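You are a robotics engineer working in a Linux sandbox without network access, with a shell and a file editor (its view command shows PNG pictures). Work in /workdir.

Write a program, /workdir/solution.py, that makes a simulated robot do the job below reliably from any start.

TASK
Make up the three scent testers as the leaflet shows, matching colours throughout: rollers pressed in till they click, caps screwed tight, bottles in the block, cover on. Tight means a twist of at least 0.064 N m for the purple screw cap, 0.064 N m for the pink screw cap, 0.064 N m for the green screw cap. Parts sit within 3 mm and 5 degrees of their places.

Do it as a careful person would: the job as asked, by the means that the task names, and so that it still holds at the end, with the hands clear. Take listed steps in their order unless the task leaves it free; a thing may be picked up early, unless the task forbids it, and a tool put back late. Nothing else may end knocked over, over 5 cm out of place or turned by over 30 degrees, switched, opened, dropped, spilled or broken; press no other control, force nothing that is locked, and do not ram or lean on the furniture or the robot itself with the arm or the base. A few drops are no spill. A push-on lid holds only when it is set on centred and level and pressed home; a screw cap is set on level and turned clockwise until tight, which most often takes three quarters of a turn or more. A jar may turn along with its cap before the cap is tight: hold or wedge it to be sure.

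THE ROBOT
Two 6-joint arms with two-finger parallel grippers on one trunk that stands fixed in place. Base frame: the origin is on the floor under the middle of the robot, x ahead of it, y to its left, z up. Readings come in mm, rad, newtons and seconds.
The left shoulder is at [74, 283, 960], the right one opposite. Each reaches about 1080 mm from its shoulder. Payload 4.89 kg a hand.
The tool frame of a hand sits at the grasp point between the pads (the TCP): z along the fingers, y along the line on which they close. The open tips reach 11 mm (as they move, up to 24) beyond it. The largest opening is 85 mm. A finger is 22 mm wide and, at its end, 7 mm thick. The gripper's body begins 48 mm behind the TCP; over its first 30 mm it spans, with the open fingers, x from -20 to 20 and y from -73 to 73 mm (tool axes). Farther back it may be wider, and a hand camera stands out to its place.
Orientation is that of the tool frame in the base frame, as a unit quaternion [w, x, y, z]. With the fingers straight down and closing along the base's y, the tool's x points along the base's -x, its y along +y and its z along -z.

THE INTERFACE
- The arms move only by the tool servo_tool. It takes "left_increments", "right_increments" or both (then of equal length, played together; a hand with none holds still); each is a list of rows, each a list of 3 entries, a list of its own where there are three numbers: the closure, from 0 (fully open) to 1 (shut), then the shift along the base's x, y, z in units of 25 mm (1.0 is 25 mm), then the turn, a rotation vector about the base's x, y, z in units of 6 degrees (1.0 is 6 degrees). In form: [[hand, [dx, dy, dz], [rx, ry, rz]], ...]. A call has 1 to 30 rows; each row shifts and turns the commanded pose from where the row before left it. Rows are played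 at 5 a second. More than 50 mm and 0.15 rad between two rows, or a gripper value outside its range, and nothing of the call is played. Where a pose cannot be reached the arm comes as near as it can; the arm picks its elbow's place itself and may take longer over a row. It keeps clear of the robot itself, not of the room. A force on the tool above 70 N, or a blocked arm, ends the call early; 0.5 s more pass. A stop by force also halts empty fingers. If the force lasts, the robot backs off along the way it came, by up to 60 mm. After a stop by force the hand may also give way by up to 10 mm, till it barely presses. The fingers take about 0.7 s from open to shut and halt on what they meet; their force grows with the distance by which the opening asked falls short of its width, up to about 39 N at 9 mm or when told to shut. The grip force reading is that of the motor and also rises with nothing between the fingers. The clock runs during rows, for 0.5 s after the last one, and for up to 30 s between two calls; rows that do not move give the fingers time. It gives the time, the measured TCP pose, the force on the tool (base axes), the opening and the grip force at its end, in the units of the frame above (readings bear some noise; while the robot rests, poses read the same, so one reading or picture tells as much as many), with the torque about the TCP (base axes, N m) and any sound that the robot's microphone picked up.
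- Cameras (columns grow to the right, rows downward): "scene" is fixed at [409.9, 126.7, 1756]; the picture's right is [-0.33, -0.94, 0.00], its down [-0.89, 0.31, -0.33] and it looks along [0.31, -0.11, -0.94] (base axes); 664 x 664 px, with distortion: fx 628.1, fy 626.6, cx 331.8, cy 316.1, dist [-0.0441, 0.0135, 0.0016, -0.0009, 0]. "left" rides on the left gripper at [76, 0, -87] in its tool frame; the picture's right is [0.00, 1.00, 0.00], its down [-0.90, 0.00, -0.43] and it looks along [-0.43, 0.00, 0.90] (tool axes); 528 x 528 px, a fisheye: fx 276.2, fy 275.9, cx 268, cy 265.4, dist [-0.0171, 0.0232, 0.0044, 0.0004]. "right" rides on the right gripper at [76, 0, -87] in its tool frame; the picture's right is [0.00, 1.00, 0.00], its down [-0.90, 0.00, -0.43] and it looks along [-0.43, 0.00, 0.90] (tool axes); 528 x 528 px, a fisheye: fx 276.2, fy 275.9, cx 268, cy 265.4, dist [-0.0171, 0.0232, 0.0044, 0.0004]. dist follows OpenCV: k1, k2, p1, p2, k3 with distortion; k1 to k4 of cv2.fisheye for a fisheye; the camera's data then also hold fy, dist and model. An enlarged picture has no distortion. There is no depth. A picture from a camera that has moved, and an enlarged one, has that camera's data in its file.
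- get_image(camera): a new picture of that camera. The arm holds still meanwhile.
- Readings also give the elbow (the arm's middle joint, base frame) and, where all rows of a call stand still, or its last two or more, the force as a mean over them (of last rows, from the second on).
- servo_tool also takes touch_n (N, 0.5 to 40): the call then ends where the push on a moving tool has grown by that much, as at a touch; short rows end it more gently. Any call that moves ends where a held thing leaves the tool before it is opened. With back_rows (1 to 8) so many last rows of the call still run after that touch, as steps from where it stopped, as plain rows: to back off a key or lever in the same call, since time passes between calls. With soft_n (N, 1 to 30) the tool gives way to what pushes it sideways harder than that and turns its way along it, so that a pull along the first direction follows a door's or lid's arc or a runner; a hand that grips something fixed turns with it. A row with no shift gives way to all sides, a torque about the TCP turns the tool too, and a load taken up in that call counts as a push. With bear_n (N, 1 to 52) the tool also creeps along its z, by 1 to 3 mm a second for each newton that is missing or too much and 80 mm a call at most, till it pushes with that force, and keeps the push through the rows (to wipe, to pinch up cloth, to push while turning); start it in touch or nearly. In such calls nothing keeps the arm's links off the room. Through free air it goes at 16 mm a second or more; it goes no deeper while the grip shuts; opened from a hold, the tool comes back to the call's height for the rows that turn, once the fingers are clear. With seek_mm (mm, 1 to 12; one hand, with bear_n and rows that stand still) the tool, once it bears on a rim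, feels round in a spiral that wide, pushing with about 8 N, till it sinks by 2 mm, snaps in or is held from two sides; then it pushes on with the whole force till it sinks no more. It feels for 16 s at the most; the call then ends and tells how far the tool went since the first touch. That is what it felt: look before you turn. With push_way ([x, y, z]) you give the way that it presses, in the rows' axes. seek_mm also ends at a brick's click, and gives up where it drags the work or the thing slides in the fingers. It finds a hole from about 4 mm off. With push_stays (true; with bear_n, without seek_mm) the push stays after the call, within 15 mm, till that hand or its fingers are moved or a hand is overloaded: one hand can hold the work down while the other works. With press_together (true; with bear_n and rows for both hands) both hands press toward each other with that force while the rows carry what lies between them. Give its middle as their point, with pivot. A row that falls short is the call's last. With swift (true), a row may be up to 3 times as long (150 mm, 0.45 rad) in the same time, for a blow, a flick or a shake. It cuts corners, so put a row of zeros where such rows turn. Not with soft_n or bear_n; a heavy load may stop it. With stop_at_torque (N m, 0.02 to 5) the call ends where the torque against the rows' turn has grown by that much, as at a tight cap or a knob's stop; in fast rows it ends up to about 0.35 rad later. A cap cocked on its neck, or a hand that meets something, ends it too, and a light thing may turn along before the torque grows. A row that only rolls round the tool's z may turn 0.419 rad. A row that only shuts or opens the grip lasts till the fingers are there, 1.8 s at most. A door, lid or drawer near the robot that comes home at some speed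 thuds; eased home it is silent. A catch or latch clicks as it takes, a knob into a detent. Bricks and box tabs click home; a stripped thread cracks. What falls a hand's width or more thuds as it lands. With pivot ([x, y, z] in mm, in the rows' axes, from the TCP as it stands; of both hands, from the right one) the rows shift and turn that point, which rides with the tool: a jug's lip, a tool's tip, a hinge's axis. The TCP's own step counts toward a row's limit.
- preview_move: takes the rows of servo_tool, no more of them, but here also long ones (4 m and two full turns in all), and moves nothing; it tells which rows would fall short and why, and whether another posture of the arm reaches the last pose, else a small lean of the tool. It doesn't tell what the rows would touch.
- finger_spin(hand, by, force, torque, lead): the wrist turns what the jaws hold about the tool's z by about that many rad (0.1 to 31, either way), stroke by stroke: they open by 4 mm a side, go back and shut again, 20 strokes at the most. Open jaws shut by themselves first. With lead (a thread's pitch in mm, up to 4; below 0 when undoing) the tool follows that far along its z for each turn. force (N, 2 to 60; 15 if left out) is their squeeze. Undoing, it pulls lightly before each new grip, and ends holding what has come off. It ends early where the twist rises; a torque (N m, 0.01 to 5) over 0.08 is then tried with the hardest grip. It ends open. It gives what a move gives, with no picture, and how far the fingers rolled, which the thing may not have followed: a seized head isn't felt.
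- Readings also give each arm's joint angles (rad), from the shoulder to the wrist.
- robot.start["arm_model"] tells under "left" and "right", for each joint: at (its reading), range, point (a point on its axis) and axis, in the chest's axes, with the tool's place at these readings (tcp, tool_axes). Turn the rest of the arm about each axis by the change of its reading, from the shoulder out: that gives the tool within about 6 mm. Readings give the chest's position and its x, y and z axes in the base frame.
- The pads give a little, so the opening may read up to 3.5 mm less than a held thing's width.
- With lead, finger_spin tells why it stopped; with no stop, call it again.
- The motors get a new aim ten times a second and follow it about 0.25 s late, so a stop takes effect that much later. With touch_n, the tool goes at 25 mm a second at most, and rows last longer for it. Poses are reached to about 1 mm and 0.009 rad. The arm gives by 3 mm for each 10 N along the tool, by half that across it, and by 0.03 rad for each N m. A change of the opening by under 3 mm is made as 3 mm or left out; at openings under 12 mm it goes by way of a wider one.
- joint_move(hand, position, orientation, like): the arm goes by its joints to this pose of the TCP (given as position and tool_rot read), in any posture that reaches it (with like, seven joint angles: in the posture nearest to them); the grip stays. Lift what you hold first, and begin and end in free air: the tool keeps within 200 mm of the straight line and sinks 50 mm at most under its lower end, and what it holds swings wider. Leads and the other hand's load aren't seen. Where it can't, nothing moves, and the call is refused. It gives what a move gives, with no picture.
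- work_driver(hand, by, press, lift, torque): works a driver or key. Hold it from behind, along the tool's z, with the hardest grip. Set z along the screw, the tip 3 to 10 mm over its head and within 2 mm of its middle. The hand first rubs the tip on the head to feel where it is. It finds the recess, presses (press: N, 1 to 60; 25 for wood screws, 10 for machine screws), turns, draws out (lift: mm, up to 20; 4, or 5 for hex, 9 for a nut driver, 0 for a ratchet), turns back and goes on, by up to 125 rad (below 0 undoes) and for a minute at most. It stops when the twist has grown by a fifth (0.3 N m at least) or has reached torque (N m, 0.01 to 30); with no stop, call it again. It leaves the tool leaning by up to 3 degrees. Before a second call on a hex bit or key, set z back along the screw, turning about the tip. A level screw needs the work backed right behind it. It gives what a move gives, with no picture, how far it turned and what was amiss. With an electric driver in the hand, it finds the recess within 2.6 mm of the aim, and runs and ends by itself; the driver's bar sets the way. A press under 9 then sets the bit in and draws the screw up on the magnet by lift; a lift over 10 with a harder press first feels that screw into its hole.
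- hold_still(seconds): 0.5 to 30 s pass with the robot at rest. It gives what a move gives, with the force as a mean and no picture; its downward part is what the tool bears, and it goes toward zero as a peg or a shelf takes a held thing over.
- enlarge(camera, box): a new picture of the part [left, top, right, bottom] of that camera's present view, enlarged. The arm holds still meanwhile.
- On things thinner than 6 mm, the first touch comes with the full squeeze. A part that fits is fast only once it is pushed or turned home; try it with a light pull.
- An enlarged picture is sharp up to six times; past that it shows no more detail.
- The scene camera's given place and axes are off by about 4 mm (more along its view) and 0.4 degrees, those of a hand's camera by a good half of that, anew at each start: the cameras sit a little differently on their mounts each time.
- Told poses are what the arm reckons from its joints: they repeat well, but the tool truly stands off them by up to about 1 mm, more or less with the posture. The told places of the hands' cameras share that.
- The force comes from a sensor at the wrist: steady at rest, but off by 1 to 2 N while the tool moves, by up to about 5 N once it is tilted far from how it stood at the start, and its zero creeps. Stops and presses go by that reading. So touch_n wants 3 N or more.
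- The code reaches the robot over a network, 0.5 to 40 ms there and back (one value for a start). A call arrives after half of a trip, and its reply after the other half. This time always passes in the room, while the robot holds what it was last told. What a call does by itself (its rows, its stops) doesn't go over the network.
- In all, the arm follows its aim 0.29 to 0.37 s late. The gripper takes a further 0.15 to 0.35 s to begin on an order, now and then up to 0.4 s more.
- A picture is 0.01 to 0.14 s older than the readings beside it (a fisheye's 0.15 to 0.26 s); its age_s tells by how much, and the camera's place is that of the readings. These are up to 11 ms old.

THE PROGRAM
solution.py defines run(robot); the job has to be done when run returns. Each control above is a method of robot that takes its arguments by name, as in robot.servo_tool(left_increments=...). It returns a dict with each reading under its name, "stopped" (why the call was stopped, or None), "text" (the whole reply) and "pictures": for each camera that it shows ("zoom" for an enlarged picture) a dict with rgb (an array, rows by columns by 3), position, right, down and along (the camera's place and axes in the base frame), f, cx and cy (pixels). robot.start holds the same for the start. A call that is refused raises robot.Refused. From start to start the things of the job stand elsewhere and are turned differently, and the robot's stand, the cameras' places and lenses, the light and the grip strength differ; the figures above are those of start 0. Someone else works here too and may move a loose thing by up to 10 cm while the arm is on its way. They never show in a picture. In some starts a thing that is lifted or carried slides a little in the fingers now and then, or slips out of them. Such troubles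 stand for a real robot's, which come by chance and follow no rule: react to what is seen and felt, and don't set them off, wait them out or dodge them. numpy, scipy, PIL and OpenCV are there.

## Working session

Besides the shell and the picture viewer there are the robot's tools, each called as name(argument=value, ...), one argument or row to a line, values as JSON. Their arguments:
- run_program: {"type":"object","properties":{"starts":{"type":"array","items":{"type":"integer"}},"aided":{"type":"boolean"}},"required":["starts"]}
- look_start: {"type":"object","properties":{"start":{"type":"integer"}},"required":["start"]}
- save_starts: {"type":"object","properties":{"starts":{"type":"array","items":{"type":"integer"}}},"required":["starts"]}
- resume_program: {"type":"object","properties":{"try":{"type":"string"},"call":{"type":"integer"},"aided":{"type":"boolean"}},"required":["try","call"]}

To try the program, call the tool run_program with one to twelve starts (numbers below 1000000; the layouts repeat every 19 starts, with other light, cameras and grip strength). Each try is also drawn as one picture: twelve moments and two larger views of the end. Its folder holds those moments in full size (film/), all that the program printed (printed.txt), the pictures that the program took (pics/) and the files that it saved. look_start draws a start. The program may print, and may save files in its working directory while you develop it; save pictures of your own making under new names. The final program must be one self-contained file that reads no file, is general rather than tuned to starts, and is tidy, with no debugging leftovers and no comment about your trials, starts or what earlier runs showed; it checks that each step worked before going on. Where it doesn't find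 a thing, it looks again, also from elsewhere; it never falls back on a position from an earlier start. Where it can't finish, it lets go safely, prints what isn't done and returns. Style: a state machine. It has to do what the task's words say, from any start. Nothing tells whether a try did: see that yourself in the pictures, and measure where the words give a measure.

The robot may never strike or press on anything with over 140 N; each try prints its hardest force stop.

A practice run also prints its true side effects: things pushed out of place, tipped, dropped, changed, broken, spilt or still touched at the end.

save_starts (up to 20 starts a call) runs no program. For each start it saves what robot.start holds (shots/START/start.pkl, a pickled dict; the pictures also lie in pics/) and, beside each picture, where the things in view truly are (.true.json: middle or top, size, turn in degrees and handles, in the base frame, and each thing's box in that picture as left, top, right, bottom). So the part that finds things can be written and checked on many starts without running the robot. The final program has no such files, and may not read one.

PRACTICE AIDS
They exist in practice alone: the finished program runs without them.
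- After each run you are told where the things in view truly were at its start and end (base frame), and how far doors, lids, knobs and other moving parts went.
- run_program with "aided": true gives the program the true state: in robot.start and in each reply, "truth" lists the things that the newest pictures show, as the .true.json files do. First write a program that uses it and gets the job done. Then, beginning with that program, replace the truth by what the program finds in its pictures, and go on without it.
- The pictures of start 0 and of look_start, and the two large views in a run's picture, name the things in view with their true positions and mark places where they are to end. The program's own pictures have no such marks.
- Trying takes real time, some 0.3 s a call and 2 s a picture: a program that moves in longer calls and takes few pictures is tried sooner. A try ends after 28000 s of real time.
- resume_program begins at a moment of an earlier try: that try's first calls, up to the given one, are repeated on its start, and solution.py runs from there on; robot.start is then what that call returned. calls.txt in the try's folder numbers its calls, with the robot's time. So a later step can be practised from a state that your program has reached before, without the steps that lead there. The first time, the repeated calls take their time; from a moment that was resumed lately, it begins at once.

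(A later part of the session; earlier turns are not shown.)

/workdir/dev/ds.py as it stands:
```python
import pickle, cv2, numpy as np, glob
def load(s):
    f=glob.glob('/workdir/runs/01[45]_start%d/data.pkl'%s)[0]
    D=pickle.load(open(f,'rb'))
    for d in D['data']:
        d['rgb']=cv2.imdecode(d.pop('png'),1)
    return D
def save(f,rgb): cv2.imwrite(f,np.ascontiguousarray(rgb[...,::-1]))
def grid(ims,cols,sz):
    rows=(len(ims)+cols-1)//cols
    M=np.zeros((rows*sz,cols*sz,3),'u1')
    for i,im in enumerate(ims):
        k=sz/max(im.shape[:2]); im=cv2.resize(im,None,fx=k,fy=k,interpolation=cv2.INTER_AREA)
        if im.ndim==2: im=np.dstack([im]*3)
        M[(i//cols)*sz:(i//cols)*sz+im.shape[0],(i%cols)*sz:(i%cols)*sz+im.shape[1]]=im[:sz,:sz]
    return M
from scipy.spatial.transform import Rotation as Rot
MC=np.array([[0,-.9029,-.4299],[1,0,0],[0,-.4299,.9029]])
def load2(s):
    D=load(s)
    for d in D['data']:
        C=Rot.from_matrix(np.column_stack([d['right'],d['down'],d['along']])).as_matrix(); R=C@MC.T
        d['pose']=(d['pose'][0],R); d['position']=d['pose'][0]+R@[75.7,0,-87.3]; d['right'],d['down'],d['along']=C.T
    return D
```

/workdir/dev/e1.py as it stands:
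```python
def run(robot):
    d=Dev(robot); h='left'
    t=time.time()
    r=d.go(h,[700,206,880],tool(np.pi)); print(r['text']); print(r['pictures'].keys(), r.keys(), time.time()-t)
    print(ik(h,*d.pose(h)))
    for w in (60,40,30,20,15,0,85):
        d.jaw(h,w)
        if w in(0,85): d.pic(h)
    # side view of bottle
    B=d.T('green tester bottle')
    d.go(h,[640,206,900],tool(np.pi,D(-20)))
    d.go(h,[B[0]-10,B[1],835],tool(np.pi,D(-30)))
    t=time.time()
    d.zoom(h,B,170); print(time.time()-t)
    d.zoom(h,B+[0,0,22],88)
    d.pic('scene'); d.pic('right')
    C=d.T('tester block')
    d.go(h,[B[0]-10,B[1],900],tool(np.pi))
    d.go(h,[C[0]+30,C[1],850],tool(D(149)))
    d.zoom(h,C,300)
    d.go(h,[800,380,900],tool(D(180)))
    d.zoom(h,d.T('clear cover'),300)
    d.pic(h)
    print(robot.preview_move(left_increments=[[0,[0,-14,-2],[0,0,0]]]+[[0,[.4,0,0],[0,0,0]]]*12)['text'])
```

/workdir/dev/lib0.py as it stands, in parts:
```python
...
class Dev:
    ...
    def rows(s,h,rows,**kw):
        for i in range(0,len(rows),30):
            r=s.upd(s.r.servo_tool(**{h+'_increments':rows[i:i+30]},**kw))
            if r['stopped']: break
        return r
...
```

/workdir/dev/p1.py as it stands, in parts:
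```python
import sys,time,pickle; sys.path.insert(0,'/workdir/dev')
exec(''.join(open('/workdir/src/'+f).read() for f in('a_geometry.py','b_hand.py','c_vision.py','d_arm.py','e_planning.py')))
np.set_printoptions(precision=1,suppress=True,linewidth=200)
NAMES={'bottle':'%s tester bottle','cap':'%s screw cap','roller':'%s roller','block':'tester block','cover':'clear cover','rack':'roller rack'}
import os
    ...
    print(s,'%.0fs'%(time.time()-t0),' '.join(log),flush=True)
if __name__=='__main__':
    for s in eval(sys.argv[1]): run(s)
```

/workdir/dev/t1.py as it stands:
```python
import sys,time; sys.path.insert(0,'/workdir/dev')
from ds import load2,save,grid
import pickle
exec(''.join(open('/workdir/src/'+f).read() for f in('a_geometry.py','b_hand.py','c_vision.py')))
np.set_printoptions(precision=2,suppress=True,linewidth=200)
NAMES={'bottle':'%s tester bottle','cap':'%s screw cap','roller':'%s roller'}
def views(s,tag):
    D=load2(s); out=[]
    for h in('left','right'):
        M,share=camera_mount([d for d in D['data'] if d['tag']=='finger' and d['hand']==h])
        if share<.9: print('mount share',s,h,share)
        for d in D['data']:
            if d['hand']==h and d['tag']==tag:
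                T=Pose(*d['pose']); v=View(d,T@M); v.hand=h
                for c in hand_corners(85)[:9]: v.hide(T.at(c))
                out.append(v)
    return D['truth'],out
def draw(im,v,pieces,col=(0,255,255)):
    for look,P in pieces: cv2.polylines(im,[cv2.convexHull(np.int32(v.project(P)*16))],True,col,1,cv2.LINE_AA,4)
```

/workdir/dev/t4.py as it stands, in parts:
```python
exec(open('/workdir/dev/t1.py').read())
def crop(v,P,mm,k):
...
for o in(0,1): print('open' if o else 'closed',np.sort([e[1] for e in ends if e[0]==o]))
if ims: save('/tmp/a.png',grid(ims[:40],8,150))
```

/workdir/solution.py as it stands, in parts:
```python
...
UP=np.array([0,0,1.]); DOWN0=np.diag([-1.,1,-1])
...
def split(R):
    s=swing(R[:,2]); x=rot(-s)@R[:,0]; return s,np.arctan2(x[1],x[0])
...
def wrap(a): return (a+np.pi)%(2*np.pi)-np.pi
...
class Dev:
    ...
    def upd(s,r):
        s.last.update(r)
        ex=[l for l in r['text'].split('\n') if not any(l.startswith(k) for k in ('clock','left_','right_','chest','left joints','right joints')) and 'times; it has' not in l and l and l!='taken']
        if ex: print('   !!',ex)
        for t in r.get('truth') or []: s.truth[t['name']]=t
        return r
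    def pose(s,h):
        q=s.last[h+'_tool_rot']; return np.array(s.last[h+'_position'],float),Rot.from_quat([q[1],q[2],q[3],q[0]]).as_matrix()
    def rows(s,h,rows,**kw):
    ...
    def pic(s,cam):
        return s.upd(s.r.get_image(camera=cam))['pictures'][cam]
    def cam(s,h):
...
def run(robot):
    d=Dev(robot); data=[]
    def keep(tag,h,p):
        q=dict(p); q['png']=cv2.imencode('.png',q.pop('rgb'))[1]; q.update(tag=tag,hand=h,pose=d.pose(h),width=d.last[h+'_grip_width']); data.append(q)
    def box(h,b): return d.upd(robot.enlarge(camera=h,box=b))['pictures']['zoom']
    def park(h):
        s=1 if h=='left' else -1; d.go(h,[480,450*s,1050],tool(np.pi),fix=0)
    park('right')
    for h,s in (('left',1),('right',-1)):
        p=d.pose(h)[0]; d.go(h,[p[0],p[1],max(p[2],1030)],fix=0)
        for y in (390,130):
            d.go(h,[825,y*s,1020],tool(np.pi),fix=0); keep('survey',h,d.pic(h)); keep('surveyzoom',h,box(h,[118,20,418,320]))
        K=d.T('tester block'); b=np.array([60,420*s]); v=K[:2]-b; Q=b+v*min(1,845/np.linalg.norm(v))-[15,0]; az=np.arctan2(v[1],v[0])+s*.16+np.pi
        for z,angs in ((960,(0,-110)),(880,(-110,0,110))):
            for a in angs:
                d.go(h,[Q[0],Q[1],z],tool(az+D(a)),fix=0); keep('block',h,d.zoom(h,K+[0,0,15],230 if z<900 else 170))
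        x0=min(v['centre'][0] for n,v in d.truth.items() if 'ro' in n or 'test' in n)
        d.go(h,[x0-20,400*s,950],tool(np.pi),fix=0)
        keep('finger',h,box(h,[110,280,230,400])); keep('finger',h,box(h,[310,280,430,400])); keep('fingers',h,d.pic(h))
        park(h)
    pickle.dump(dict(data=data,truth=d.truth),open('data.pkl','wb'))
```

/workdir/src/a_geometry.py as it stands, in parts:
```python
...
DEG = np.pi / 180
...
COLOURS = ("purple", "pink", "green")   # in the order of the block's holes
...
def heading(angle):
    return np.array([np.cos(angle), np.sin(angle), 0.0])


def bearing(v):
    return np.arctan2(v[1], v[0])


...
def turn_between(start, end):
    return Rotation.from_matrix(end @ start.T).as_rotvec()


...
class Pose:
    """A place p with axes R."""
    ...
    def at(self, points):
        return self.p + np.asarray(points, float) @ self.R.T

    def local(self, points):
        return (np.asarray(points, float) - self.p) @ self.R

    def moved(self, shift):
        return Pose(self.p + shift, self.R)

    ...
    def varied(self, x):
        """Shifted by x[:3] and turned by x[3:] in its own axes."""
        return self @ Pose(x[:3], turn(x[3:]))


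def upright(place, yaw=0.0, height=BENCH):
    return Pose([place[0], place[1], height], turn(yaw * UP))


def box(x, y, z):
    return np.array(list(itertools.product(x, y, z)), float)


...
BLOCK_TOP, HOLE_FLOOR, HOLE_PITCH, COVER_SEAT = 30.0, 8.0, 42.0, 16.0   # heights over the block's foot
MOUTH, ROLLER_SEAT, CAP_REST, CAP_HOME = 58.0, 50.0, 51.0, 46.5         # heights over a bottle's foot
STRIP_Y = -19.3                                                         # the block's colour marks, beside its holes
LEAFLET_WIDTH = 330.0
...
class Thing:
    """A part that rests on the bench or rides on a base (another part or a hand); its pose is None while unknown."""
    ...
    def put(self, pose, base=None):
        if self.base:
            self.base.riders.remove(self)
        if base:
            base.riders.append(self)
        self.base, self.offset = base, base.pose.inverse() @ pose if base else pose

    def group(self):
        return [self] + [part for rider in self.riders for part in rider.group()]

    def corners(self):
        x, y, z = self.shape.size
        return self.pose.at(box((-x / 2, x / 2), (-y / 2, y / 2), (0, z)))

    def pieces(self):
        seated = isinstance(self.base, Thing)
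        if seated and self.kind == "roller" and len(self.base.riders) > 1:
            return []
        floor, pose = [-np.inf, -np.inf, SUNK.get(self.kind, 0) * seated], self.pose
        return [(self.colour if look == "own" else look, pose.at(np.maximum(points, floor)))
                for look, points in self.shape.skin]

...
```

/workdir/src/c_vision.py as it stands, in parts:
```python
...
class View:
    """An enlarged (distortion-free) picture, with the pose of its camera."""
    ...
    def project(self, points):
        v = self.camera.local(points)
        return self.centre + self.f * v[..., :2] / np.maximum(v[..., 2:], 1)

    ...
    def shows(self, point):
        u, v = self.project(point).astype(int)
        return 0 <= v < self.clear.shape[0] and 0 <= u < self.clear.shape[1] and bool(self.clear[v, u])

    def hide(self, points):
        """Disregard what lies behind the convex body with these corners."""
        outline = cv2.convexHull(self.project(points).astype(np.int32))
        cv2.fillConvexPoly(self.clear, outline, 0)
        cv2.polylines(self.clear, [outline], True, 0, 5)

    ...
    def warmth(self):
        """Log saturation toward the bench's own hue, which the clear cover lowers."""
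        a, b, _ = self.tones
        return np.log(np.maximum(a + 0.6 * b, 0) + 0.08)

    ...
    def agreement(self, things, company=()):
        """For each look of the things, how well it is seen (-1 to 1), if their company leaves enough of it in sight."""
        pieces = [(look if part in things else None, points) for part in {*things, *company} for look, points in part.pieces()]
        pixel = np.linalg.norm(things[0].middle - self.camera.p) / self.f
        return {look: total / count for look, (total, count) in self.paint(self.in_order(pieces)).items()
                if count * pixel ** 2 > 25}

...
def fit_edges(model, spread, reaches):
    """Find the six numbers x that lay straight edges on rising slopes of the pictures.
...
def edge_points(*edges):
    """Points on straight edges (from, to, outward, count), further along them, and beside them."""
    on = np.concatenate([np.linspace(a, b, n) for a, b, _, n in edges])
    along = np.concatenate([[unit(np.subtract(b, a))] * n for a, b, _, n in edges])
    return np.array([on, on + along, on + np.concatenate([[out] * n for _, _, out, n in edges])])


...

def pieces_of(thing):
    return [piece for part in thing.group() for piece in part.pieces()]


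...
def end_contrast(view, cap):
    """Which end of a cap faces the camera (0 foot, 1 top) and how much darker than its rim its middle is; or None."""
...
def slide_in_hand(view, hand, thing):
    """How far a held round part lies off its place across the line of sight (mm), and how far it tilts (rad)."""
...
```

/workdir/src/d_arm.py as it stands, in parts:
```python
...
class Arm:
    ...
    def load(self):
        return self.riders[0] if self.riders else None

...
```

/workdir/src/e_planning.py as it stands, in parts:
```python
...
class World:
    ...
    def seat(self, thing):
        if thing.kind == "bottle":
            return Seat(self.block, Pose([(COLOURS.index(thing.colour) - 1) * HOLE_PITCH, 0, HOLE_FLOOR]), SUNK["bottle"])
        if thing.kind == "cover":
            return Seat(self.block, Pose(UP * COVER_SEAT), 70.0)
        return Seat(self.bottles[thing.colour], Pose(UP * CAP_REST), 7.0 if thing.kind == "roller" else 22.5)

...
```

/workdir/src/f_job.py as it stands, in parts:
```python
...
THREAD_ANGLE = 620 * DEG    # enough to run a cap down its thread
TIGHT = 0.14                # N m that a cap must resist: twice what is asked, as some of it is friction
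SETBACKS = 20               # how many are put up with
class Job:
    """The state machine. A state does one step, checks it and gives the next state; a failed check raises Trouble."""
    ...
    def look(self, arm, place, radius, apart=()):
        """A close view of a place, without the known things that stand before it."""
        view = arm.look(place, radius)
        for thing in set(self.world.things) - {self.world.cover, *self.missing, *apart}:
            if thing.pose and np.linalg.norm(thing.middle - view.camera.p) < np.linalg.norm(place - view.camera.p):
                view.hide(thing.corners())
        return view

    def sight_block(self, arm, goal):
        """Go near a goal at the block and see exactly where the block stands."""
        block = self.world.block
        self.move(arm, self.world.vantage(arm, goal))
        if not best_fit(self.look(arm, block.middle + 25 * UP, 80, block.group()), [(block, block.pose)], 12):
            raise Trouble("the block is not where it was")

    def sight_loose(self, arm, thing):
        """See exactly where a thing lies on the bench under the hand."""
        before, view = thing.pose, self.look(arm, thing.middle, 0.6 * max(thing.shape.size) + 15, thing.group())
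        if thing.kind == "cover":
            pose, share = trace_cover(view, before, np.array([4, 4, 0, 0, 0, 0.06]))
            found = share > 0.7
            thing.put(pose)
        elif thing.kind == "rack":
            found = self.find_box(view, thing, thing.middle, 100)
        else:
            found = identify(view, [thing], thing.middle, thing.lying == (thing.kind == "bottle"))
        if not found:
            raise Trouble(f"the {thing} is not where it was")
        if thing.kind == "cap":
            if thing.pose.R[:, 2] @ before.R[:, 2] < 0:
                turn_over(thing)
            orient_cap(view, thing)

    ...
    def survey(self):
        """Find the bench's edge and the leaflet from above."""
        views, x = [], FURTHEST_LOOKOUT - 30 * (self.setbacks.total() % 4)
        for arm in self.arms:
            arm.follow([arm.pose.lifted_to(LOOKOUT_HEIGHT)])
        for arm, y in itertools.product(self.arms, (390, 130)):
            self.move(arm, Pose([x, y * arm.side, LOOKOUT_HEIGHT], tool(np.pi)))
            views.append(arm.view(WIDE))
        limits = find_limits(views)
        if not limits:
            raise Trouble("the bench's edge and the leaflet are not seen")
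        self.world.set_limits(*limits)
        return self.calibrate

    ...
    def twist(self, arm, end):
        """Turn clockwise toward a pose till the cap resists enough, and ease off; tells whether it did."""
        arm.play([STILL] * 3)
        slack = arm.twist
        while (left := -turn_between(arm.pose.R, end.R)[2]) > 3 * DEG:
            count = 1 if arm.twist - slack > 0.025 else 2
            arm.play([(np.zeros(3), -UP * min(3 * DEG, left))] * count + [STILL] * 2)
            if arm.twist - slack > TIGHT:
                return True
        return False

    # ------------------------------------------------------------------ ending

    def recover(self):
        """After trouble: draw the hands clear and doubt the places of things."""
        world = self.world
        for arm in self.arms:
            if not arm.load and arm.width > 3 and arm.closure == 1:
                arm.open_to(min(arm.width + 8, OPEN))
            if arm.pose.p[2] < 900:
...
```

```bash
cd /workdir; python3 - <<'E'
def sub(f,a,b):
    s=open(f).read(); assert s.count(a)==1,(f,a,s.count(a)); open(f,'w').write(s.replace(a,b))
F='src/f_job.py'
s=open(F).read(); i=s.index('        arm.play([STILL] * 3)\n'); j=s.index('    # ------------------------------------------------------------------ ending')
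s=s[:i]+'''        arm.play([STILL] * 3)
        slack, twists = arm.twist, [0.0]
        while turn_between(arm.pose.R, end.R)[2] < -3 * DEG:
            arm.play([(np.zeros(3), -UP * (2.2 if max(twists) > 0.03 else 6) * DEG), STILL, STILL])
            twists.append(arm.twist - slack)
            if twists[-1] > 3 * TIGHT or sum(twist > 1.5 * TIGHT for twist in twists) > 11:
                return True
        return False

'''+s[j:]
open(F,'w').write(s)
sub(F,'TIGHT = 0.14                # N m that a cap must resist: twice what is asked, as some of it is friction','TIGHT = 0.064               # N m')
sub(F,'till the cap resists enough, and ease off; tells whether it did.','till the cap resists well beyond what counts as tight; tells whether it did.')
E
cat > dev/tail.py <<'E'


# ================================================================ development aids
import pickle, time, builtins
np.set_printoptions(precision=1, suppress=True, linewidth=220)
NAMES={'bottle':'%s tester bottle','cap':'%s screw cap','roller':'%s roller','block':'tester block','cover':'clear cover','rack':'roller rack'}
class Dev:
    truth={}; fresh=set(); clock=0; calls=0; job=None; shots=[]; tag=''
def tname(t): return NAMES[t.kind]%t.colour if t.colour else NAMES[t.kind]
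def say(*a): print('%4.0f #%d'%(Dev.clock,Dev.calls),*a)
class Spy:
    def __init__(s,r): s.r=r; s.start=r.start; s.Refused=r.Refused; s.note(r.start)
    def note(s,r):
        Dev.clock=r.get('clock',Dev.clock)
        if r.get('pictures') and r.get('truth') is not None:
            Dev.fresh={t['name'] for t in r['truth']}
            for t in r['truth']:
                old=Dev.truth.get(t['name']); Dev.truth[t['name']]=t
                th=Dev.job and next((x for x in Dev.job.world.things if tname(x)==t['name']),None)
                if old and th and th.base is None and np.linalg.norm(np.subtract(old['centre'],t['centre']))>8 and (th.pose is None or np.linalg.norm(th.middle-t['centre'])>8):
                    say('   ** truth moved',t['name'],old['centre'],'->',t['centre'],t['yaw'],t['tilt'])
        return r
    def servo_tool(s,**k):
        r=s.note(s.r.servo_tool(**k)); Dev.calls+=1
        ex=[l for l in r['text'].split('\n') if l and not l.startswith(('clock','left_','right_','chest','left joints','right joints'))]
        h='left' if 'left_increments' in k else 'right'
        if ex and not (len(ex)==1 and 'touch_n' in k and 'touch' in ex[0]): say('   !!',[e[:230] for e in ex],r[h+'_position'],r[h+'_force'])
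        return r
    def enlarge(s,**k):
        Dev.calls+=1; return s.note(s.r.enlarge(**k))
def err(t):
    T=Dev.truth.get(tname(t))
    if not T or tname(t) not in Dev.fresh or t.pose is None: return ''
    if t.lying: y=wrap(bearing(t.pose.R[:,2])+np.pi*(t.kind=='cap')-T['yaw']*DEG)/DEG
    elif t.colour: y=0
    else: y=(wrap(bearing(t.pose.R[:,0])-T['yaw']*DEG)/DEG+90)%180-90
    return 'err %s %.0f tilt %s'%(t.middle-T['centre'],y,T['tilt'])
def keep(tag,view,things,arm):
    Dev.shots.append(dict(tag=tag,call=Dev.calls,png=cv2.imencode('.jpg',view.rgb,[1,97])[1],f=view.f,centre=view.centre,camera=(view.camera.p,view.camera.R),clear=np.packbits(view.clear),
        hand=(arm.pose.p,arm.pose.R,arm.width),things=[(t.kind,t.colour,t.pose and (t.pose.p,t.pose.R),isinstance(t.base,Thing) and str(t.base)) for t in things],truth={n:Dev.truth[n] for n in Dev.fresh}))
_view=Arm.view
def view(arm,w):
    Dev.view=_view(arm,w); Dev.arm=arm; return Dev.view
Arm.view=view
def wrapm(name,after=None,before=None):
    f=getattr(Job,name,None)
    if not f: return
    def g(job,*a,**k):
        if before: before(job,*a)
        r=None
        try:
            r=f(job,*a,**k); return r
        finally:
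            if after: after(job,r,*a)
    setattr(Job,name,g)
def a_block(job,r,arm,goal):
    b=job.world.block; keep('block',Dev.view,b.group(),arm)
    say('  block',b.pose.p[:2],'%.1f'%(bearing(b.pose.R[:,0])/DEG),err(b),{k[:2]:round(float(v),2) for k,v in Dev.view.agreement(b.group()).items()})
def a_loose(job,r,arm,t):
    keep('loose',Dev.view,t.group(),arm); say('  hover',t,err(t),{k[:2]:round(float(v),2) for k,v in Dev.view.agreement([t]).items()},end_contrast(Dev.view,t) if t.kind=='cap' else '')
def a_search(job,r):
    say('searched; missing',[str(t) for t in job.missing])
    for t in job.world.things:
        T=Dev.truth.get(tname(t))
        if T and t.pose and t.base is None:
            Dev.fresh.add(tname(t)); e=err(t)
            if np.linalg.norm((t.middle-T['centre'])[:2])>3 or abs(float(e.split()[-3]))>12: print('      ',t,e)
def a_lower(job,r,arm,goal,depth):
    say('  lowered',arm.pose.p-goal.p,'F',arm.force)
def b_lower(job,arm,goal,depth):
    t=arm.load; v=arm.look(t.middle,50 if t.colour else 110); keep('held',v,t.group(),arm)
    say('  held',err(t),np.array(slide_in_hand(v,arm.pose,t))*[1,57] if t.colour else '')
wrapm('sight_block',a_block); wrapm('sight_loose',a_loose); wrapm('search',a_search); wrapm('lower',a_lower,b_lower)
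wrapm('scan',lambda job,r,arm:None)
wrapm('survey',lambda job,r:say('survey',job.world.edge,job.world.leaflet and job.world.leaflet.p))
wrapm('calibrate',lambda job,r:say('calibrated',[(a.mount.p-CAMERA.p,turn_between(CAMERA.R,a.mount.R)/DEG) for a in job.arms]))
wrapm('fetch',before=lambda job:say('FETCH',job.plan.thing,job.plan.arm.name,job.plan.lean,'%.0f'%job.plan.score,'' if job.plan.seat.base else 'to rest %s'%job.plan.seat.offset.p))
wrapm('grasp',lambda job,r,arm,goal,*a:say('  grasp',arm.width,arm.pose.p-goal.p))
wrapm('press',lambda job,r,t:say('PRESSED',t))
wrapm('screw',lambda job,r,t:say('SCREWED',t,t.offset.p))
wrapm('tighten',lambda job,r:say('TIGHTENED'))
_play=Arm.play
def play(arm,steps,**k):
    r=_play(arm,steps,**k)
    if 'bear_n' in k: say('   bore',k['bear_n'],'z %.1f'%arm.pose.p[2],arm.force,arm.twist)
    Dev.tw.append(arm.twist); return r
Dev.tw=[]; Arm.play=play
wrapm('twist',lambda job,r,*a:say('  twist',r,Dev.tw),lambda job,*a:Dev.tw.clear())
_init=Job.__init__
def init(job,robot): _init(job,robot); Dev.job=job
Job.__init__=init
_run=run
def run(robot):
    t0=time.process_time()
    try: _run(Spy(robot))
    finally:
        say('cpu %.0f'%(time.process_time()-t0),dict(Dev.job.setbacks)); pickle.dump(Dev.shots,open('shots.pkl','wb'))
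E
cat > build.sh <<'E'
#!/bin/sh
cd /workdir; cat src/[a-f]_*.py > solution.py
[ "$1" = final ] || cat dev/tail.py >> solution.py
python3 -c "import solution" && wc -l solution.py
E
chmod +x build.sh; ./build.sh; python3 -m pyflakes solution.py 2>&1 | head
```

```text
1627 solution.py
python3.13: No module named pyflakes
```

run_program(
  starts=[0],
  aided=true,
)

```text
start 0: the program ran to its end; ended at 1172 s after 966 calls; force stops 0; side effects: none; picture: runs/016_start0/film.png
truly, at the start (base frame, mm): tester block middle [768.0, 46.0, 765.0], turned 59.0 degrees; purple tester bottle middle [671.0, 389.0, 779.0], turned -87.0 degrees; pink tester bottle middle [785.0, 154.0, 779.0], turned -106.0 degrees; green tester bottle middle [658.0, 206.0, 779.0], turned -92.0 degrees; clear cover middle [801.0, 406.0, 789.0], turned 117.0 degrees; purple roller middle [729.0, -212.0, 757.0], turned -8.0 degrees; purple screw cap middle [666.0, -214.0, 761.0], turned 5.0 degrees; pink roller middle [658.0, -169.0, 757.0], turned 93.0 degrees; pink screw cap middle [718.0, -128.0, 761.0], turned 33.0 degrees; green roller middle [693.0, -73.0, 757.0], turned -172.0 degrees; green screw cap middle [717.0, 219.0, 761.0], turned 112.0 degrees; roller rack middle [800.0, -140.0, 756.0], turned -90.0 degrees
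truly, at the end (base frame, mm): tester block middle [772.0, 38.0, 765.0], turned 59.0 degrees; purple tester bottle middle [750.0, 2.0, 787.0], turned -93.0 degrees; pink tester bottle middle [772.0, 39.0, 787.0], turned -91.0 degrees; green tester bottle middle [794.0, 75.0, 787.0], turned -102.0 degrees; clear cover middle [801.0, 406.0, 789.0], turned 117.0 degrees; purple roller middle [729.0, -212.0, 757.0], turned -8.0 degrees; purple screw cap middle [666.0, -214.0, 761.0], turned 5.0 degrees; pink roller middle [705.0, 122.0, 757.0], turned -34.0 degrees; pink screw cap middle [718.0, -128.0, 761.0], turned 33.0 degrees; green roller middle [693.0, -73.0, 757.0], turned -172.0 degrees; green screw cap middle [717.0, 219.0, 761.0], turned 112.0 degrees
truly, parts that move: spray button slides from 0 (shut) to 4 (open) mm: -0 at the start, -0 to -0 on the way, -0 at the end
nk roller
Trouble: the block is not where it was
 820 #659 searched; missing []
       cover err [ 177.7 -101.5    0. ] -90 tilt 0
       green cap err [-0.3  1.   0.5] -176 tilt 90
 824 #662   block [773.  40.] 59.0 err [1. 2. 0.] -0 tilt 0 {'pi': -0.24, 'gl': 0.31, 'pu': 0.05, 'gr': 0.44}
 824 #662 PRESSED pink roller
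Trouble: the block is not where it was
 870 #704 searched; missing []
       green cap err [-0.7  1.7  0.5] -178 tilt 90
 874 #707   block [773.1  39.9] 59.0 err [1.1 1.9 0. ] 0 tilt 0 {'pi': -0.24, 'gl': 0.31, 'pu': 0.08, 'gr': 0.45}
 874 #707 PRESSED pink roller
Trouble: the block is not where it was
 919 #744 searched; missing []
       green cap err [-0.   1.1  0.5] -175 tilt 90
 922 #747   block [773.4  39.8] 58.9 err [1.4 1.8 0. ] -0 tilt 0 {'pi': -0.25, 'gl': 0.31, 'pu': 0.08, 'gr': 0.47}
 922 #747 PRESSED pink roller
Trouble: the block is not where it was
 967 #788 searched; missing []
       cover err [ 175.7 -102.6    0. ] -90 tilt 0
       green cap err [-0.2  1.2  0.5] -176 tilt 90
 971 #791   block [772.8  40. ] 59.0 err [0.8 2.  0. ] -0 tilt 0 {'pi': -0.24, 'gl': 0.3, 'pu': 0.03, 'gr': 0.39}
 971 #791 PRESSED pink roller
Trouble: the block is not where it was
1016 #833 searched; missing []
       green cap err [-0.   0.8  0.5] -176 tilt 90
1020 #836   block [773.3  40.2] 59.2 err [1.3 2.2 0. ] 0 tilt 0 {'pi': -0.26, 'gl': 0.3, 'pu': 0.01, 'gr': 0.4}
1020 #836 PRESSED pink roller
Trouble: the block is not where it was
1066 #873 searched; missing []
       green cap err [0.1 0.9 0.5] -176 tilt 90
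1069 #876   block [773.4  40.1] 59.0 err [1.4 2.1 0. ] -0 tilt 0 {'pi': -0.3, 'gl': 0.3, 'pu': 0.02, 'gr': 0.44}
1069 #876 PRESSED pink roller
Trouble: the block is not where it was
1114 #917 searched; missing []
       cover err [ 176.4 -102.4    0. ] -90 tilt 0
       green cap err [-0.2  1.4  0.5] -178 tilt 90
1118 #920   block [773.1  40. ] 59.3 err [1.1 2.  0. ] 0 tilt 0 {'pi': -0.24, 'gl': 0.31, 'pu': 0.08, 'gr': 0.41}
1118 #920 PRESSED pink roller
Trouble: the block is not where it was
1164 #962 searched; missing []
       green cap err [-0.1  1.2  0.5] -176 tilt 90
1168 #965   block [772.8  40.2] 59.0 err [0.8 2.2 0. ] 0 tilt 0 {'pi': -0.25, 'gl': 0.3, 'pu': 0.04, 'gr': 0.41}
1168 #965 PRESSED pink roller
Trouble: the block is not where it was
Not done: cover, purple bottle, pink bottle, green bottle, purple roller, pink roller, green roller, purple cap, pink cap, green cap
1172 #966 cpu 61 {'the block is not where it was': 20}
```

```bash
cd /workdir; head -48 runs/016_start0/printed.txt | cut -c1-330; ls runs/016_start0; ls runs/016_start0/pics | head -40 | tr '\n' ' '
```

```text
  21 #12 survey 571.0 [856.8  72.8 750. ]
  29 #19 calibrated [(array([-2.3, -2. ,  2.6]), array([ 0.1, -0.1,  0.2])), (array([ 0.8,  1.9, -1.4]), array([ 0.1, -0. ,  0.3]))]
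  56 #54 searched; missing []
  56 #54 FETCH green bottle left 0 26 
  62 #57   hover green bottle err [ 1.  -0.5  0. ] 0 tilt 0 {'gl': 0.35, 'gr': 0.67} 
  69 #62   grasp 16.6 [ 0.3 -0.  -0.3]
  73 #65   block [767.2  47.4] 59.5 err [-0.8  1.4  0. ] 1 tilt 0 {'pi': 0.82, 'pu': 0.74}
  75 #67   held err [ 1.2 -0.1  0.2] 0 tilt 0 [-0.3  0. ]
  79 #71    !! ["stopped in row 3 (left hand): the force on the tool changed by as much as was asked; the commanded pose now lies on the row's line, as far along as the tool got"] [788.5, 83.9, 849.9] [0.4, 0.3, 0.8]
  87 #72    !! ['the left tool went since the first touch: [-1.8, -1.8, -22.3]', 'stopped in row 6 (left hand): it sank and bears again, or is held from two sides; the commanded pose is now the measured one'] [786.8, 82.0, 827.4] [-0.1, 0.0, 0.9]
  87 #72    bore 8 z 827.4 [-0.1  0.   0.9] -0.01
  87 #72   lowered [-2.1 -1.5 -0.6] F [-0.1  0.   0.9]
  89 #74 FETCH pink bottle left 0 26 
  93 #77   hover pink bottle err [0.8 0.5 0. ] 0 tilt 0 {'gl': 0.23, 'pi': 0.9} 
  99 #82   grasp 16.6 [-0.1 -0.3 -0.3]
 104 #85   block [766.   47.5] 59.2 err [1.  1.5 0. ] -1 tilt 0 {'gl': 0.44, 'gr': 0.66, 'pu': 0.79, 'pi': 0.73}
 106 #87   held err [ 1.  -0.3  0.1] 0 tilt 1 [-0.9  1.3]
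 110 #91    !! ["stopped in row 3 (left hand): the force on the tool changed by as much as was asked; the commanded pose now lies on the row's line, as far along as the tool got"] [765.8, 48.0, 849.7] [-0.1, 0.1, 1.2]
 116 #92    !! ['the left tool went since the first touch: [1.2, -1.8, -21.6]', 'stopped in row 6 (left hand): it sank and bears again, or is held from two sides; the commanded pose is now the measured one'] [768.1, 45.9, 828.0] [0.1, 0.4, 1.8]
 116 #92    bore 8 z 828.0 [0.1 0.4 1.8] 0.01
 116 #92   lowered [ 2.2 -1.6  0. ] F [0.1 0.4 1.8]
 118 #94 FETCH purple bottle left 0 26 
 123 #97   hover purple bottle err [0.7 0.5 0. ] 0 tilt 0 {'gl': 0.21, 'pu': 0.71} 
 129 #102   grasp 15.8 [-0.5  0.7 -1.1]
 134 #105   block [765.9  47.5] 59.4 err [0.9 1.5 0. ] -1 tilt 0 {'gl': 0.41, 'pi': 0.78, 'gr': 0.62, 'pu': 0.82}
 136 #107   held err [ 0.9 -0.   0.2] 0 tilt 1 [-0.9  0. ]
 140 #111    !! ["stopped in row 3 (left hand): the force on the tool changed by as much as was asked; the commanded pose now lies on the row's line, as far along as the tool got"] [744.5, 10.9, 847.8] [-0.4, 0.0, 0.0]
 159 #112    !! ['the left tool went since the first touch: [0.0, -0.2, 0.0]'] [744.5, 10.5, 827.1] [-3.2, 2.0, 8.8]
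 159 #112    bore 8 z 827.1 [-3.2  2.   8.8] 0.01
 159 #112   lowered [ 0.3 -0.8 -0.1] F [-3.2  2.   8.8]
 162 #114 FETCH pink roller right 78 24 
 172 #118   hover pink roller err [ 0.3 -1.7  0.2] -0 tilt 94 {'pi': 0.98, 'pa': 0.62} 
 178 #123   grasp 14.4 [-0.5  0.1  0.4]
 189 #127   block [770.5  44.2] 57.5 err [ 4.5 -1.8  0. ] -0 tilt 0 {'gl': 0.31, 'pi': 0.79, 'gr': 0.67, 'pu': 0.52}
 192 #129   held err [ 0.8 -0.1 -1.1] 0 tilt 1 [1.3 4.3]
 196 #133    !! ["stopped in row 4 (right hand): the force on the tool changed by as much as was asked; the commanded pose now lies on the row's line, as far along as the tool got"] [758.8, 61.5, 838.3] [0.6, 0.4, 1.2]
 214 #134    !! ['the right tool went since the first touch: [1.1, -4.9, -2.7]'] [760.1, 56.6, 835.3] [0.8, 0.9, 8.9]
 214 #134    bore 8 z 835.3 [0.8 0.9 8.9] -0.01
 214 #134   lowered [ 1.9 -4.8  2.9] F [0.8 0.9 8.9]
 229 #141   block [770.5  44.2] 57.5 err [-1.5  6.2  0. ] -1 tilt 0 {'pi': -0.79, 'gl': 0.18, 'pu': -0.91, 'gr': -0.33}
 229 #141 PRESSED pink roller
Trouble: the block is not where it was
 276 #184 searched; missing []
       cover err [-2.3  2.   0. ] 0 tilt 0
       green cap err [-0.2  1.2  0.5] -176 tilt 90
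 279 #187   block [773.   39.7] 58.9 err [1.  1.7 0. ] -0 tilt 0 {'pi': -0.23, 'gl': 0.31, 'pu': 0.08, 'gr': 0.46}
 279 #187 PRESSED pink roller
Trouble: the block is not where it was
calls.txt
film
film.png
pics
printed.txt
shots.pkl
solution.py
000_left.json 000_left.png 000_right.json 000_right.png 000_scene.json 000_scene.png 006_zoom.json 006_zoom.png 009_zoom.json 009_zoom.png 013_zoom.json 013_zoom.png 015_zoom.json 015_zoom.png 018_zoom.json 018_zoom.png 019_zoom.json 019_zoom.png 022_zoom.json 022_zoom.png 023_zoom.json 023_zoom.png 026_zoom.json 026_zoom.png 027_zoom.json 027_zoom.png 028_zoom.json 028_zoom.png 029_zoom.json 029_zoom.png 030_zoom.json 030_zoom.png 031_zoom.json 031_zoom.png 032_zoom.json 032_zoom.png 033_zoom.json 033_zoom.png 034_zoom.json 034_zoom.png 
```

```bash
cd /workdir; cat > dev/sh.py <<'E'
import sys,pickle,glob; sys.path.insert(0,'/workdir/dev')
from ds import save,grid
exec(''.join(open('/workdir/src/'+f).read() for f in('a_geometry.py','b_hand.py','c_vision.py','d_arm.py','e_planning.py')))
np.set_printoptions(precision=1,suppress=True,linewidth=200)
NAMES={'bottle':'%s tester bottle','cap':'%s screw cap','roller':'%s roller','block':'tester block','cover':'clear cover','rack':'roller rack'}
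def tname(t): return NAMES[t.kind]%t.colour if t.colour else NAMES[t.kind]
def shots(run):
    out=[]
    for d in pickle.load(open(glob.glob('/workdir/runs/%s*/shots.pkl'%run)[0],'rb')):
        v=View(dict(rgb=cv2.imdecode(d['png'],1),f=d['f'],cx=d['centre'][0],cy=d['centre'][1]),Pose(*d['camera']))
        v.clear=np.unpackbits(d['clear'])[:v.clear.size].reshape(v.clear.shape); T={}
        for k,c,p,b in d['things']:
            t=Thing(k,c); T[str(t)]=t; t.put(p and Pose(*p),T.get(b))
        v.things=list(T.values()); v.tag=d['tag']; v.call=d['call']; v.truth=d['truth']; v.hand=Pose(*d['hand'][:2]); v.width=d['hand'][2]; v.run=run; out.append(v)
    return out
def draw(im,v,pieces,col=(0,255,255)):
    for look,P in pieces: cv2.polylines(im,[cv2.convexHull(np.int32(v.project(P)*16))],True,col,1,cv2.LINE_AA,4)
def show(v,overlay=True):
    im=v.rgb.copy()
    if overlay:
        im[v.clear==0]=im[v.clear==0]*.8+[0,0,40]
        for t in v.things:
            if t.pose: draw(im,v,t.pieces() or [(0,t.corners()[1::2])])
    cv2.putText(im,'%s %s %d'%(v.run,v.tag,v.call),(4,18),0,.6,(255,255,255),2); return im
if __name__=='__main__':
    S=[v for v in shots(sys.argv[1]) if v.call in eval(sys.argv[2])]
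    save('/tmp/a.png',grid([show(v,len(sys.argv)<6) for v in S],int(sys.argv[3]),int(sys.argv[4])))
E
python3 dev/sh.py 016 "(65,67,85,127,129,187)" 3 500
```

```text
(no output)
```

View /tmp/a.png

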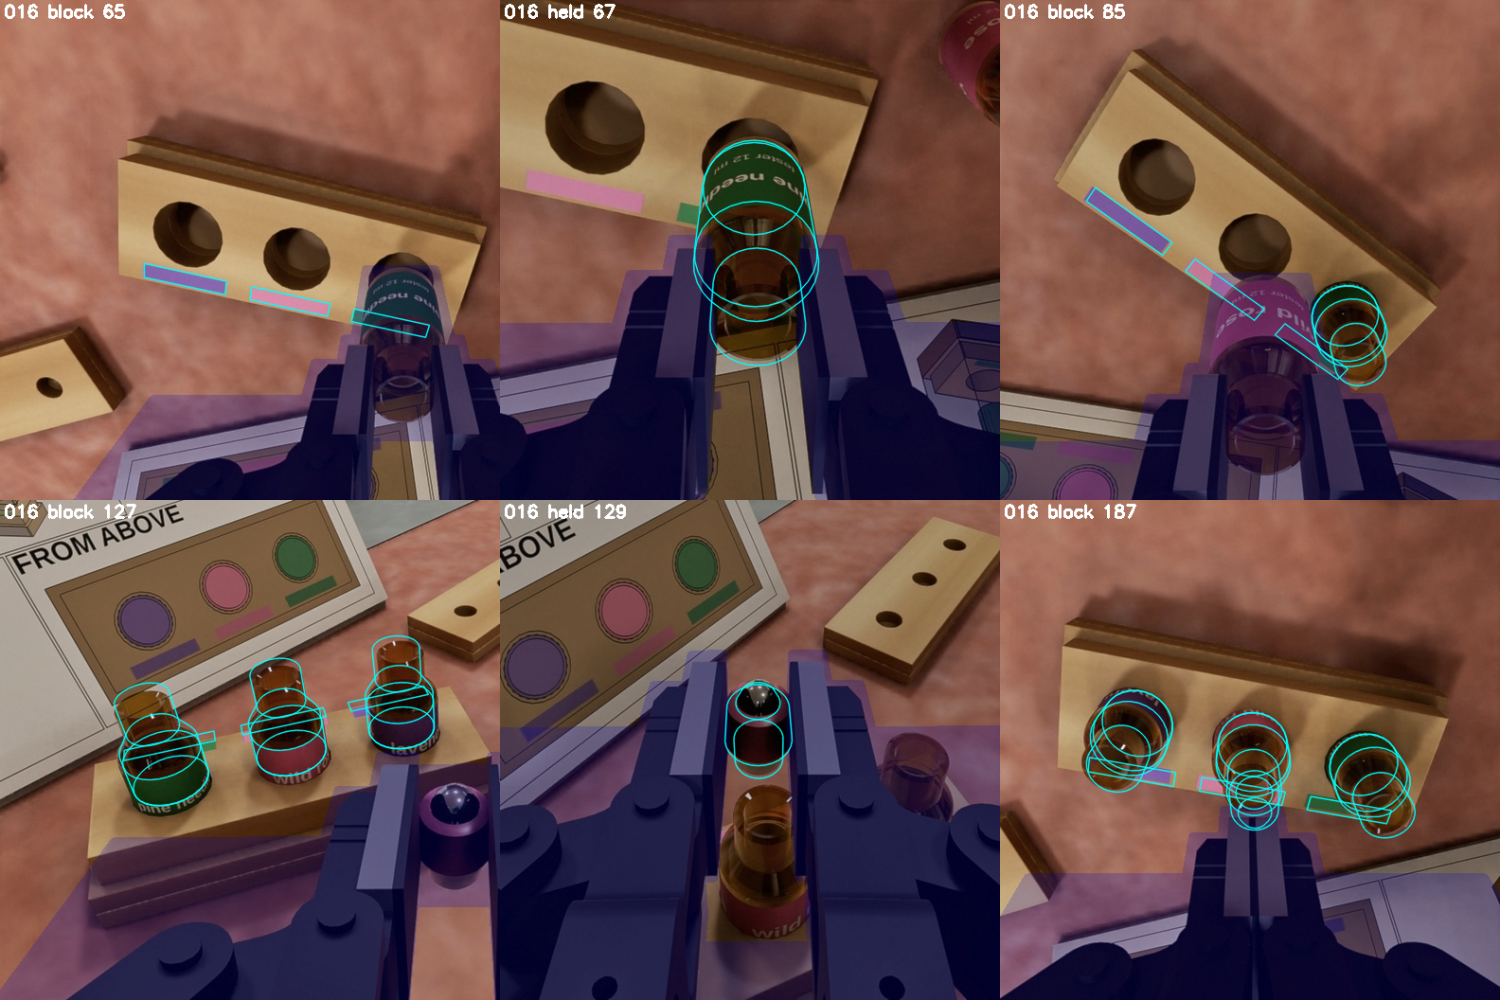

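```bash
cd /workdir; python3 - <<'E'
def sub(f,a,b):
    s=open(f).read(); assert s.count(a)==1,(f,a,s.count(a)); open(f,'w').write(s.replace(a,b))
C='src/c_vision.py'
sub(C,'''def pieces_of(thing):''','''def block_outline(block, eye):
    """The edges at which the block's bright top ends, as seen from a place in its frame; see edge_points."""
    edges = []
    for axis, sign in itertools.product((0, 1), (-1, 1)):
        out, along = sign * np.eye(3)[axis], np.eye(3)[1 - axis]
        half, run = np.array(block.shape.size)[[axis, 1 - axis]] / 2 - LEDGE
        slant = (eye @ out - half) / (eye[2] - BLOCK_TOP)
        ledge_seen = -LEDGE / (BLOCK_TOP - COVER_SEAT) < slant < 0.1
        middle = (half + LEDGE) * out + COVER_SEAT * UP if ledge_seen else half * out + BLOCK_TOP * UP
        marked = axis == 1 and sign * STRIP_Y > 0 and not ledge_seen
        for a, b in ((-66, -60), (-24, -18), (18, 24), (60, 66)) if marked else ((2 - run, run - 2),):
            edges.append((middle + a * along, middle + b * along, -out, int((b - a) / 1.5) + 1))
    taken = [bottle.colour for bottle in block.riders]
    for colour, x in zip(COLOURS, (-HOLE_PITCH, 0, HOLE_PITCH)):
        edges.append(((x - 14, STRIP_Y + 3, BLOCK_TOP), (x + 14, STRIP_Y + 3, BLOCK_TOP), (0, 1, 0), 12))
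        for angle in np.arange(0, 360, 10) * DEG if colour not in taken else ():
            rim = [x, 0, BLOCK_TOP] + HOLE_RADIUS * heading(angle)
            edges.append((rim, rim + heading(angle + np.pi / 2), heading(angle), 1))
    return edge_points(*edges)


def trace_block(view, block):
    """Put the block exactly in place, if its edges are found within a few mm of where it is thought to be."""
    pose, green = block.pose, np.float32(view.rgb[..., 1])
    for _, points in pieces_of(block)[len(COLOURS):]:
        view.hide(points)
    outline = block_outline(block, pose.local(view.camera.p))
    outline = outline[:, [view.shows(point) for point in pose.at(outline[0])]]
    if outline.shape[1] < 60:
        return False
    light, shifts = np.log(cv2.GaussianBlur(green, (0, 0), 1) + 8), box(*[np.arange(-8, 8.1, 0.8)] * 2, (0,))
    inner, outer = outline[2], 2 * outline[0] - outline[2]

    def best_shift(yaw):
        turned = upright(pose.p, bearing(pose.R[:, 0]) + yaw)
        high, low = (cv2.remap(light, np.float32(view.project(turned.at(side) + shifts[:, None])), None, cv2.INTER_LINEAR,
                               borderMode=cv2.BORDER_REPLICATE) for side in (inner, outer))
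        contrast = np.clip((high - low) / 0.3, -1, 1).mean(1)
        return contrast.max(), turned.moved(shifts[contrast.argmax()])

    rough = max(map(best_shift, np.arange(-6, 6.1, 0.75) * DEG), key=lambda found: found[0])[1]
    scale = view.f / np.linalg.norm(rough.p - view.camera.p)
    change, share = fit_edges(lambda x: [(green, *view.project(rough.varied(x).at(outline)))],
                              np.array([3, 3, 0.5, 0.0005, 0.0005, 0.05]), [max(mm * scale, 3) for mm in (2, 1.2)])
    if share > 0.6:
        block.put(rough.varied(change))
    trace_block.share = share, outline.shape[1], change
    return share > 0.6


def pieces_of(thing):''')
sub('src/a_geometry.py','STRIP_Y = -19.3 ','HOLE_RADIUS, LEDGE = 13.1, 4.0                                          # the cover sits on the ledge round the block\nSTRIP_Y = -19.3 ')
E
cat > dev/t5.py <<'E'
exec(open('/workdir/dev/t1.py').read())
rng=np.random.default_rng(0); ALL=[]; ims=[]
for s in eval(sys.argv[1]):
    T,V=views(s,'block'); t=T['tester block']; rows=[]
    for v in V:
        b=Thing('block'); b.put(upright(t['centre']+rng.uniform(-4,4,3),(t['yaw']+rng.uniform(-3,3))*DEG)); trace_block.share=0,0,0
        t0=time.time(); ok=trace_block(v,b); dt=time.time()-t0
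        if not ok: print(s,'fail',trace_block.share[:2]); ims.append(v.rgb); continue
        top=b.pose.at(UP*30); rows.append([v.hand=='left',*(top-t['centre']-UP*15),wrap(bearing(b.pose.R[:,0])-t['yaw']*DEG)/DEG,trace_block.share[0],np.linalg.norm(v.camera.p-top)])
        # residual per edge point
        O=block_outline(b,b.pose.local(v.camera.p)); O=O[:,[v.shows(p) for p in b.pose.at(O[0])]]; g=np.float32(v.rgb[...,1]); off=np.arange(-1.5,1.51,.05)
        P=O[0][:,None]+off[:,None]*(O[2]-O[0])[:,None]; pr=cv2.remap(g,np.float32(v.project(b.pose.at(P))),None,cv2.INTER_LINEAR); sl=cv2.GaussianBlur(np.gradient(pr,axis=1),(21,1),3)
        ALL+= [(*o,*n,off[k.argmax()],k.max()) for o,n,k in zip(O[0],O[2]-O[0],sl)]
    r=np.array(rows)
    print(s,' '.join('%s mean %s sd %s'%('LR'[1-h],r[r[:,0]==h,1:5].mean(0),r[r[:,0]==h,1:5].std(0)) for h in(1,0)),'share',r[:,5].min().round(2),'%.2fs'%dt)
A=np.array(ALL); A=A[A[:,7]>1]
for name,m in dict(endtop=(abs(A[:,0])>67)&(A[:,2]>20)&(abs(A[:,3])>.9),endledge=(abs(A[:,0])>71)&(A[:,2]<20),plustop=(A[:,1]>22)&(A[:,2]>20),minustop=(A[:,1]<-22)&(A[:,2]>20),plusledge=A[:,1]>26,minusledge=A[:,1]<-26,strip=abs(A[:,1]+16.3)<.01,hole=(abs(A[:,1])<13.2)&(abs(A[:,0])<60)).items():
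    print(name,m.sum(),np.percentile(A[m,6],[10,50,90]) if m.any() else '')
if ims: save('/tmp/a.png',grid(ims[:12],4,300))
E
OMP_NUM_THREADS=1 python3 dev/t5.py "range(19)"
```

```text
0 L mean [-0.21  0.44 -0.82  0.38] sd [0.54 0.56 0.36 0.43] R mean [0.62 0.98 0.09 0.49] sd [0.36 1.23 0.67 0.34] share 0.89 0.23s
1 L mean [ 0.08 -0.91 -0.24 -0.23] sd [0.32 0.55 0.59 0.12] R mean [ 0.3   0.32 -1.4  -0.21] sd [0.24 1.18 1.33 0.17] share 0.89 0.16s
2 L mean [-0.18 -0.34 -0.77 -0.3 ] sd [0.2  0.23 0.77 0.16] R mean [-0.13  0.31 -0.75 -0.31] sd [0.5  0.3  0.57 0.18] share 0.71 0.21s
3 L mean [ 0.35  0.88 -1.    0.29] sd [0.27 0.45 0.64 0.3 ] R mean [0.26 0.54 0.05 0.15] sd [0.17 0.58 0.2  0.22] share 0.79 0.17s
4 L mean [ 0.77 -0.3  -1.12  0.31] sd [0.7  0.53 0.6  0.2 ] R mean [-0.01  1.03 -0.81  0.52] sd [0.14 0.46 0.38 0.14] share 0.89 0.20s
5 L mean [-0.13 -0.13 -1.24 -0.11] sd [0.35 0.64 0.56 0.25] R mean [-0.6   1.51 -1.35 -0.05] sd [0.25 0.35 0.29 0.26] share 0.9 0.16s
6 L mean [-0.39 -0.38 -0.09 -0.19] sd [0.26 0.39 0.89 0.19] R mean [-0.76  0.27 -0.24 -0.22] sd [0.8  0.93 0.96 0.67] share 0.97 0.17s
7 L mean [ 0.58 -0.09 -1.65  0.02] sd [0.5  0.23 1.17 0.2 ] R mean [ 0.35 -0.13 -0.56  0.16] sd [0.22 0.4  0.36 0.11] share 0.84 0.29s
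8 L mean [ 0.16 -0.23 -0.34 -0.36] sd [0.26 0.27 0.24 0.12] R mean [-0.1   0.82 -1.09 -0.12] sd [0.75 1.17 1.46 0.23] share 0.88 0.18s
9 L mean [-0.31 -0.28 -0.91 -0.52] sd [0.17 0.2  1.15 0.2 ] R mean [-0.38 -0.02 -0.47 -0.43] sd [0.41 0.46 0.55 0.18] share 0.92 0.16s
10 L mean [ 0.6  -1.39 -0.83  0.38] sd [0.39 0.08 0.55 0.3 ] R mean [ 0.26 -0.05 -0.16  0.37] sd [0.26 0.53 0.71 0.1 ] share 0.98 0.16s
11 L mean [-0.28 -1.1  -0.83 -0.31] sd [0.29 0.29 0.45 0.19] R mean [-1.75  1.95 -1.34  0.07] sd [0.54 1.3  0.75 0.39] share 0.88 0.15s
12 L mean [-0.73 -1.49 -1.72  0.15] sd [0.25 0.56 1.29 0.05] R mean [ 0.14 -0.4  -0.49  0.58] sd [0.4  0.5  1.11 0.28] share 0.9 0.17s
13 L mean [-0.62 -0.34 -2.2  -0.45] sd [0.37 0.32 0.6  0.16] R mean [ 0.22  0.5  -0.53 -0.39] sd [0.6  0.3  0.61 0.25] share 0.9 0.17s
14 L mean [-0.3  -0.62 -1.06 -0.28] sd [0.15 0.68 1.35 0.22] R mean [-0.14 -0.1  -1.26 -0.11] sd [0.29 0.4  0.89 0.31] share 0.85 0.29s
15 L mean [ 0.34  0.21 -1.25  0.25] sd [0.35 0.2  1.2  0.09] R mean [ 0.93  0.27 -0.34  0.32] sd [0.29 0.56 0.93 0.17] share 0.89 0.16s
16 L mean [-0.53 -0.28 -0.54 -0.08] sd [0.74 0.46 0.43 0.17] R mean [-0.93  1.13 -0.39  0.18] sd [0.72 0.99 0.85 0.37] share 0.89 0.16s
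17 L mean [ 0.16 -0.51 -1.5  -0.37] sd [0.45 1.63 0.71 0.52] R mean [ 0.83 -0.79 -0.62 -0.48] sd [0.31 0.18 0.61 0.46] share 0.89 0.16s
18 L mean [-0.33 -0.62 -1.15 -0.12] sd [0.5  0.13 0.68 0.17] R mean [ 0.05 -0.14 -0.83 -0.01] sd [0.27 1.05 0.81 0.21] share 0.88 0.19s
endtop 6083 [-0.25 -0.1   0.05]
endledge 4767 [-0.35 -0.05  0.3 ]
plustop 11524 [-0.05  0.05  0.15]
minustop 2620 [-0.3 -0.1  0. ]
plusledge 5096 [0.  0.2 0.5]
minusledge 5133 [-0.1   0.05  0.35]
strip 6622 [0.3  0.55 0.85]
hole 20496 [-0.25 -0.1   0.1 ]
```

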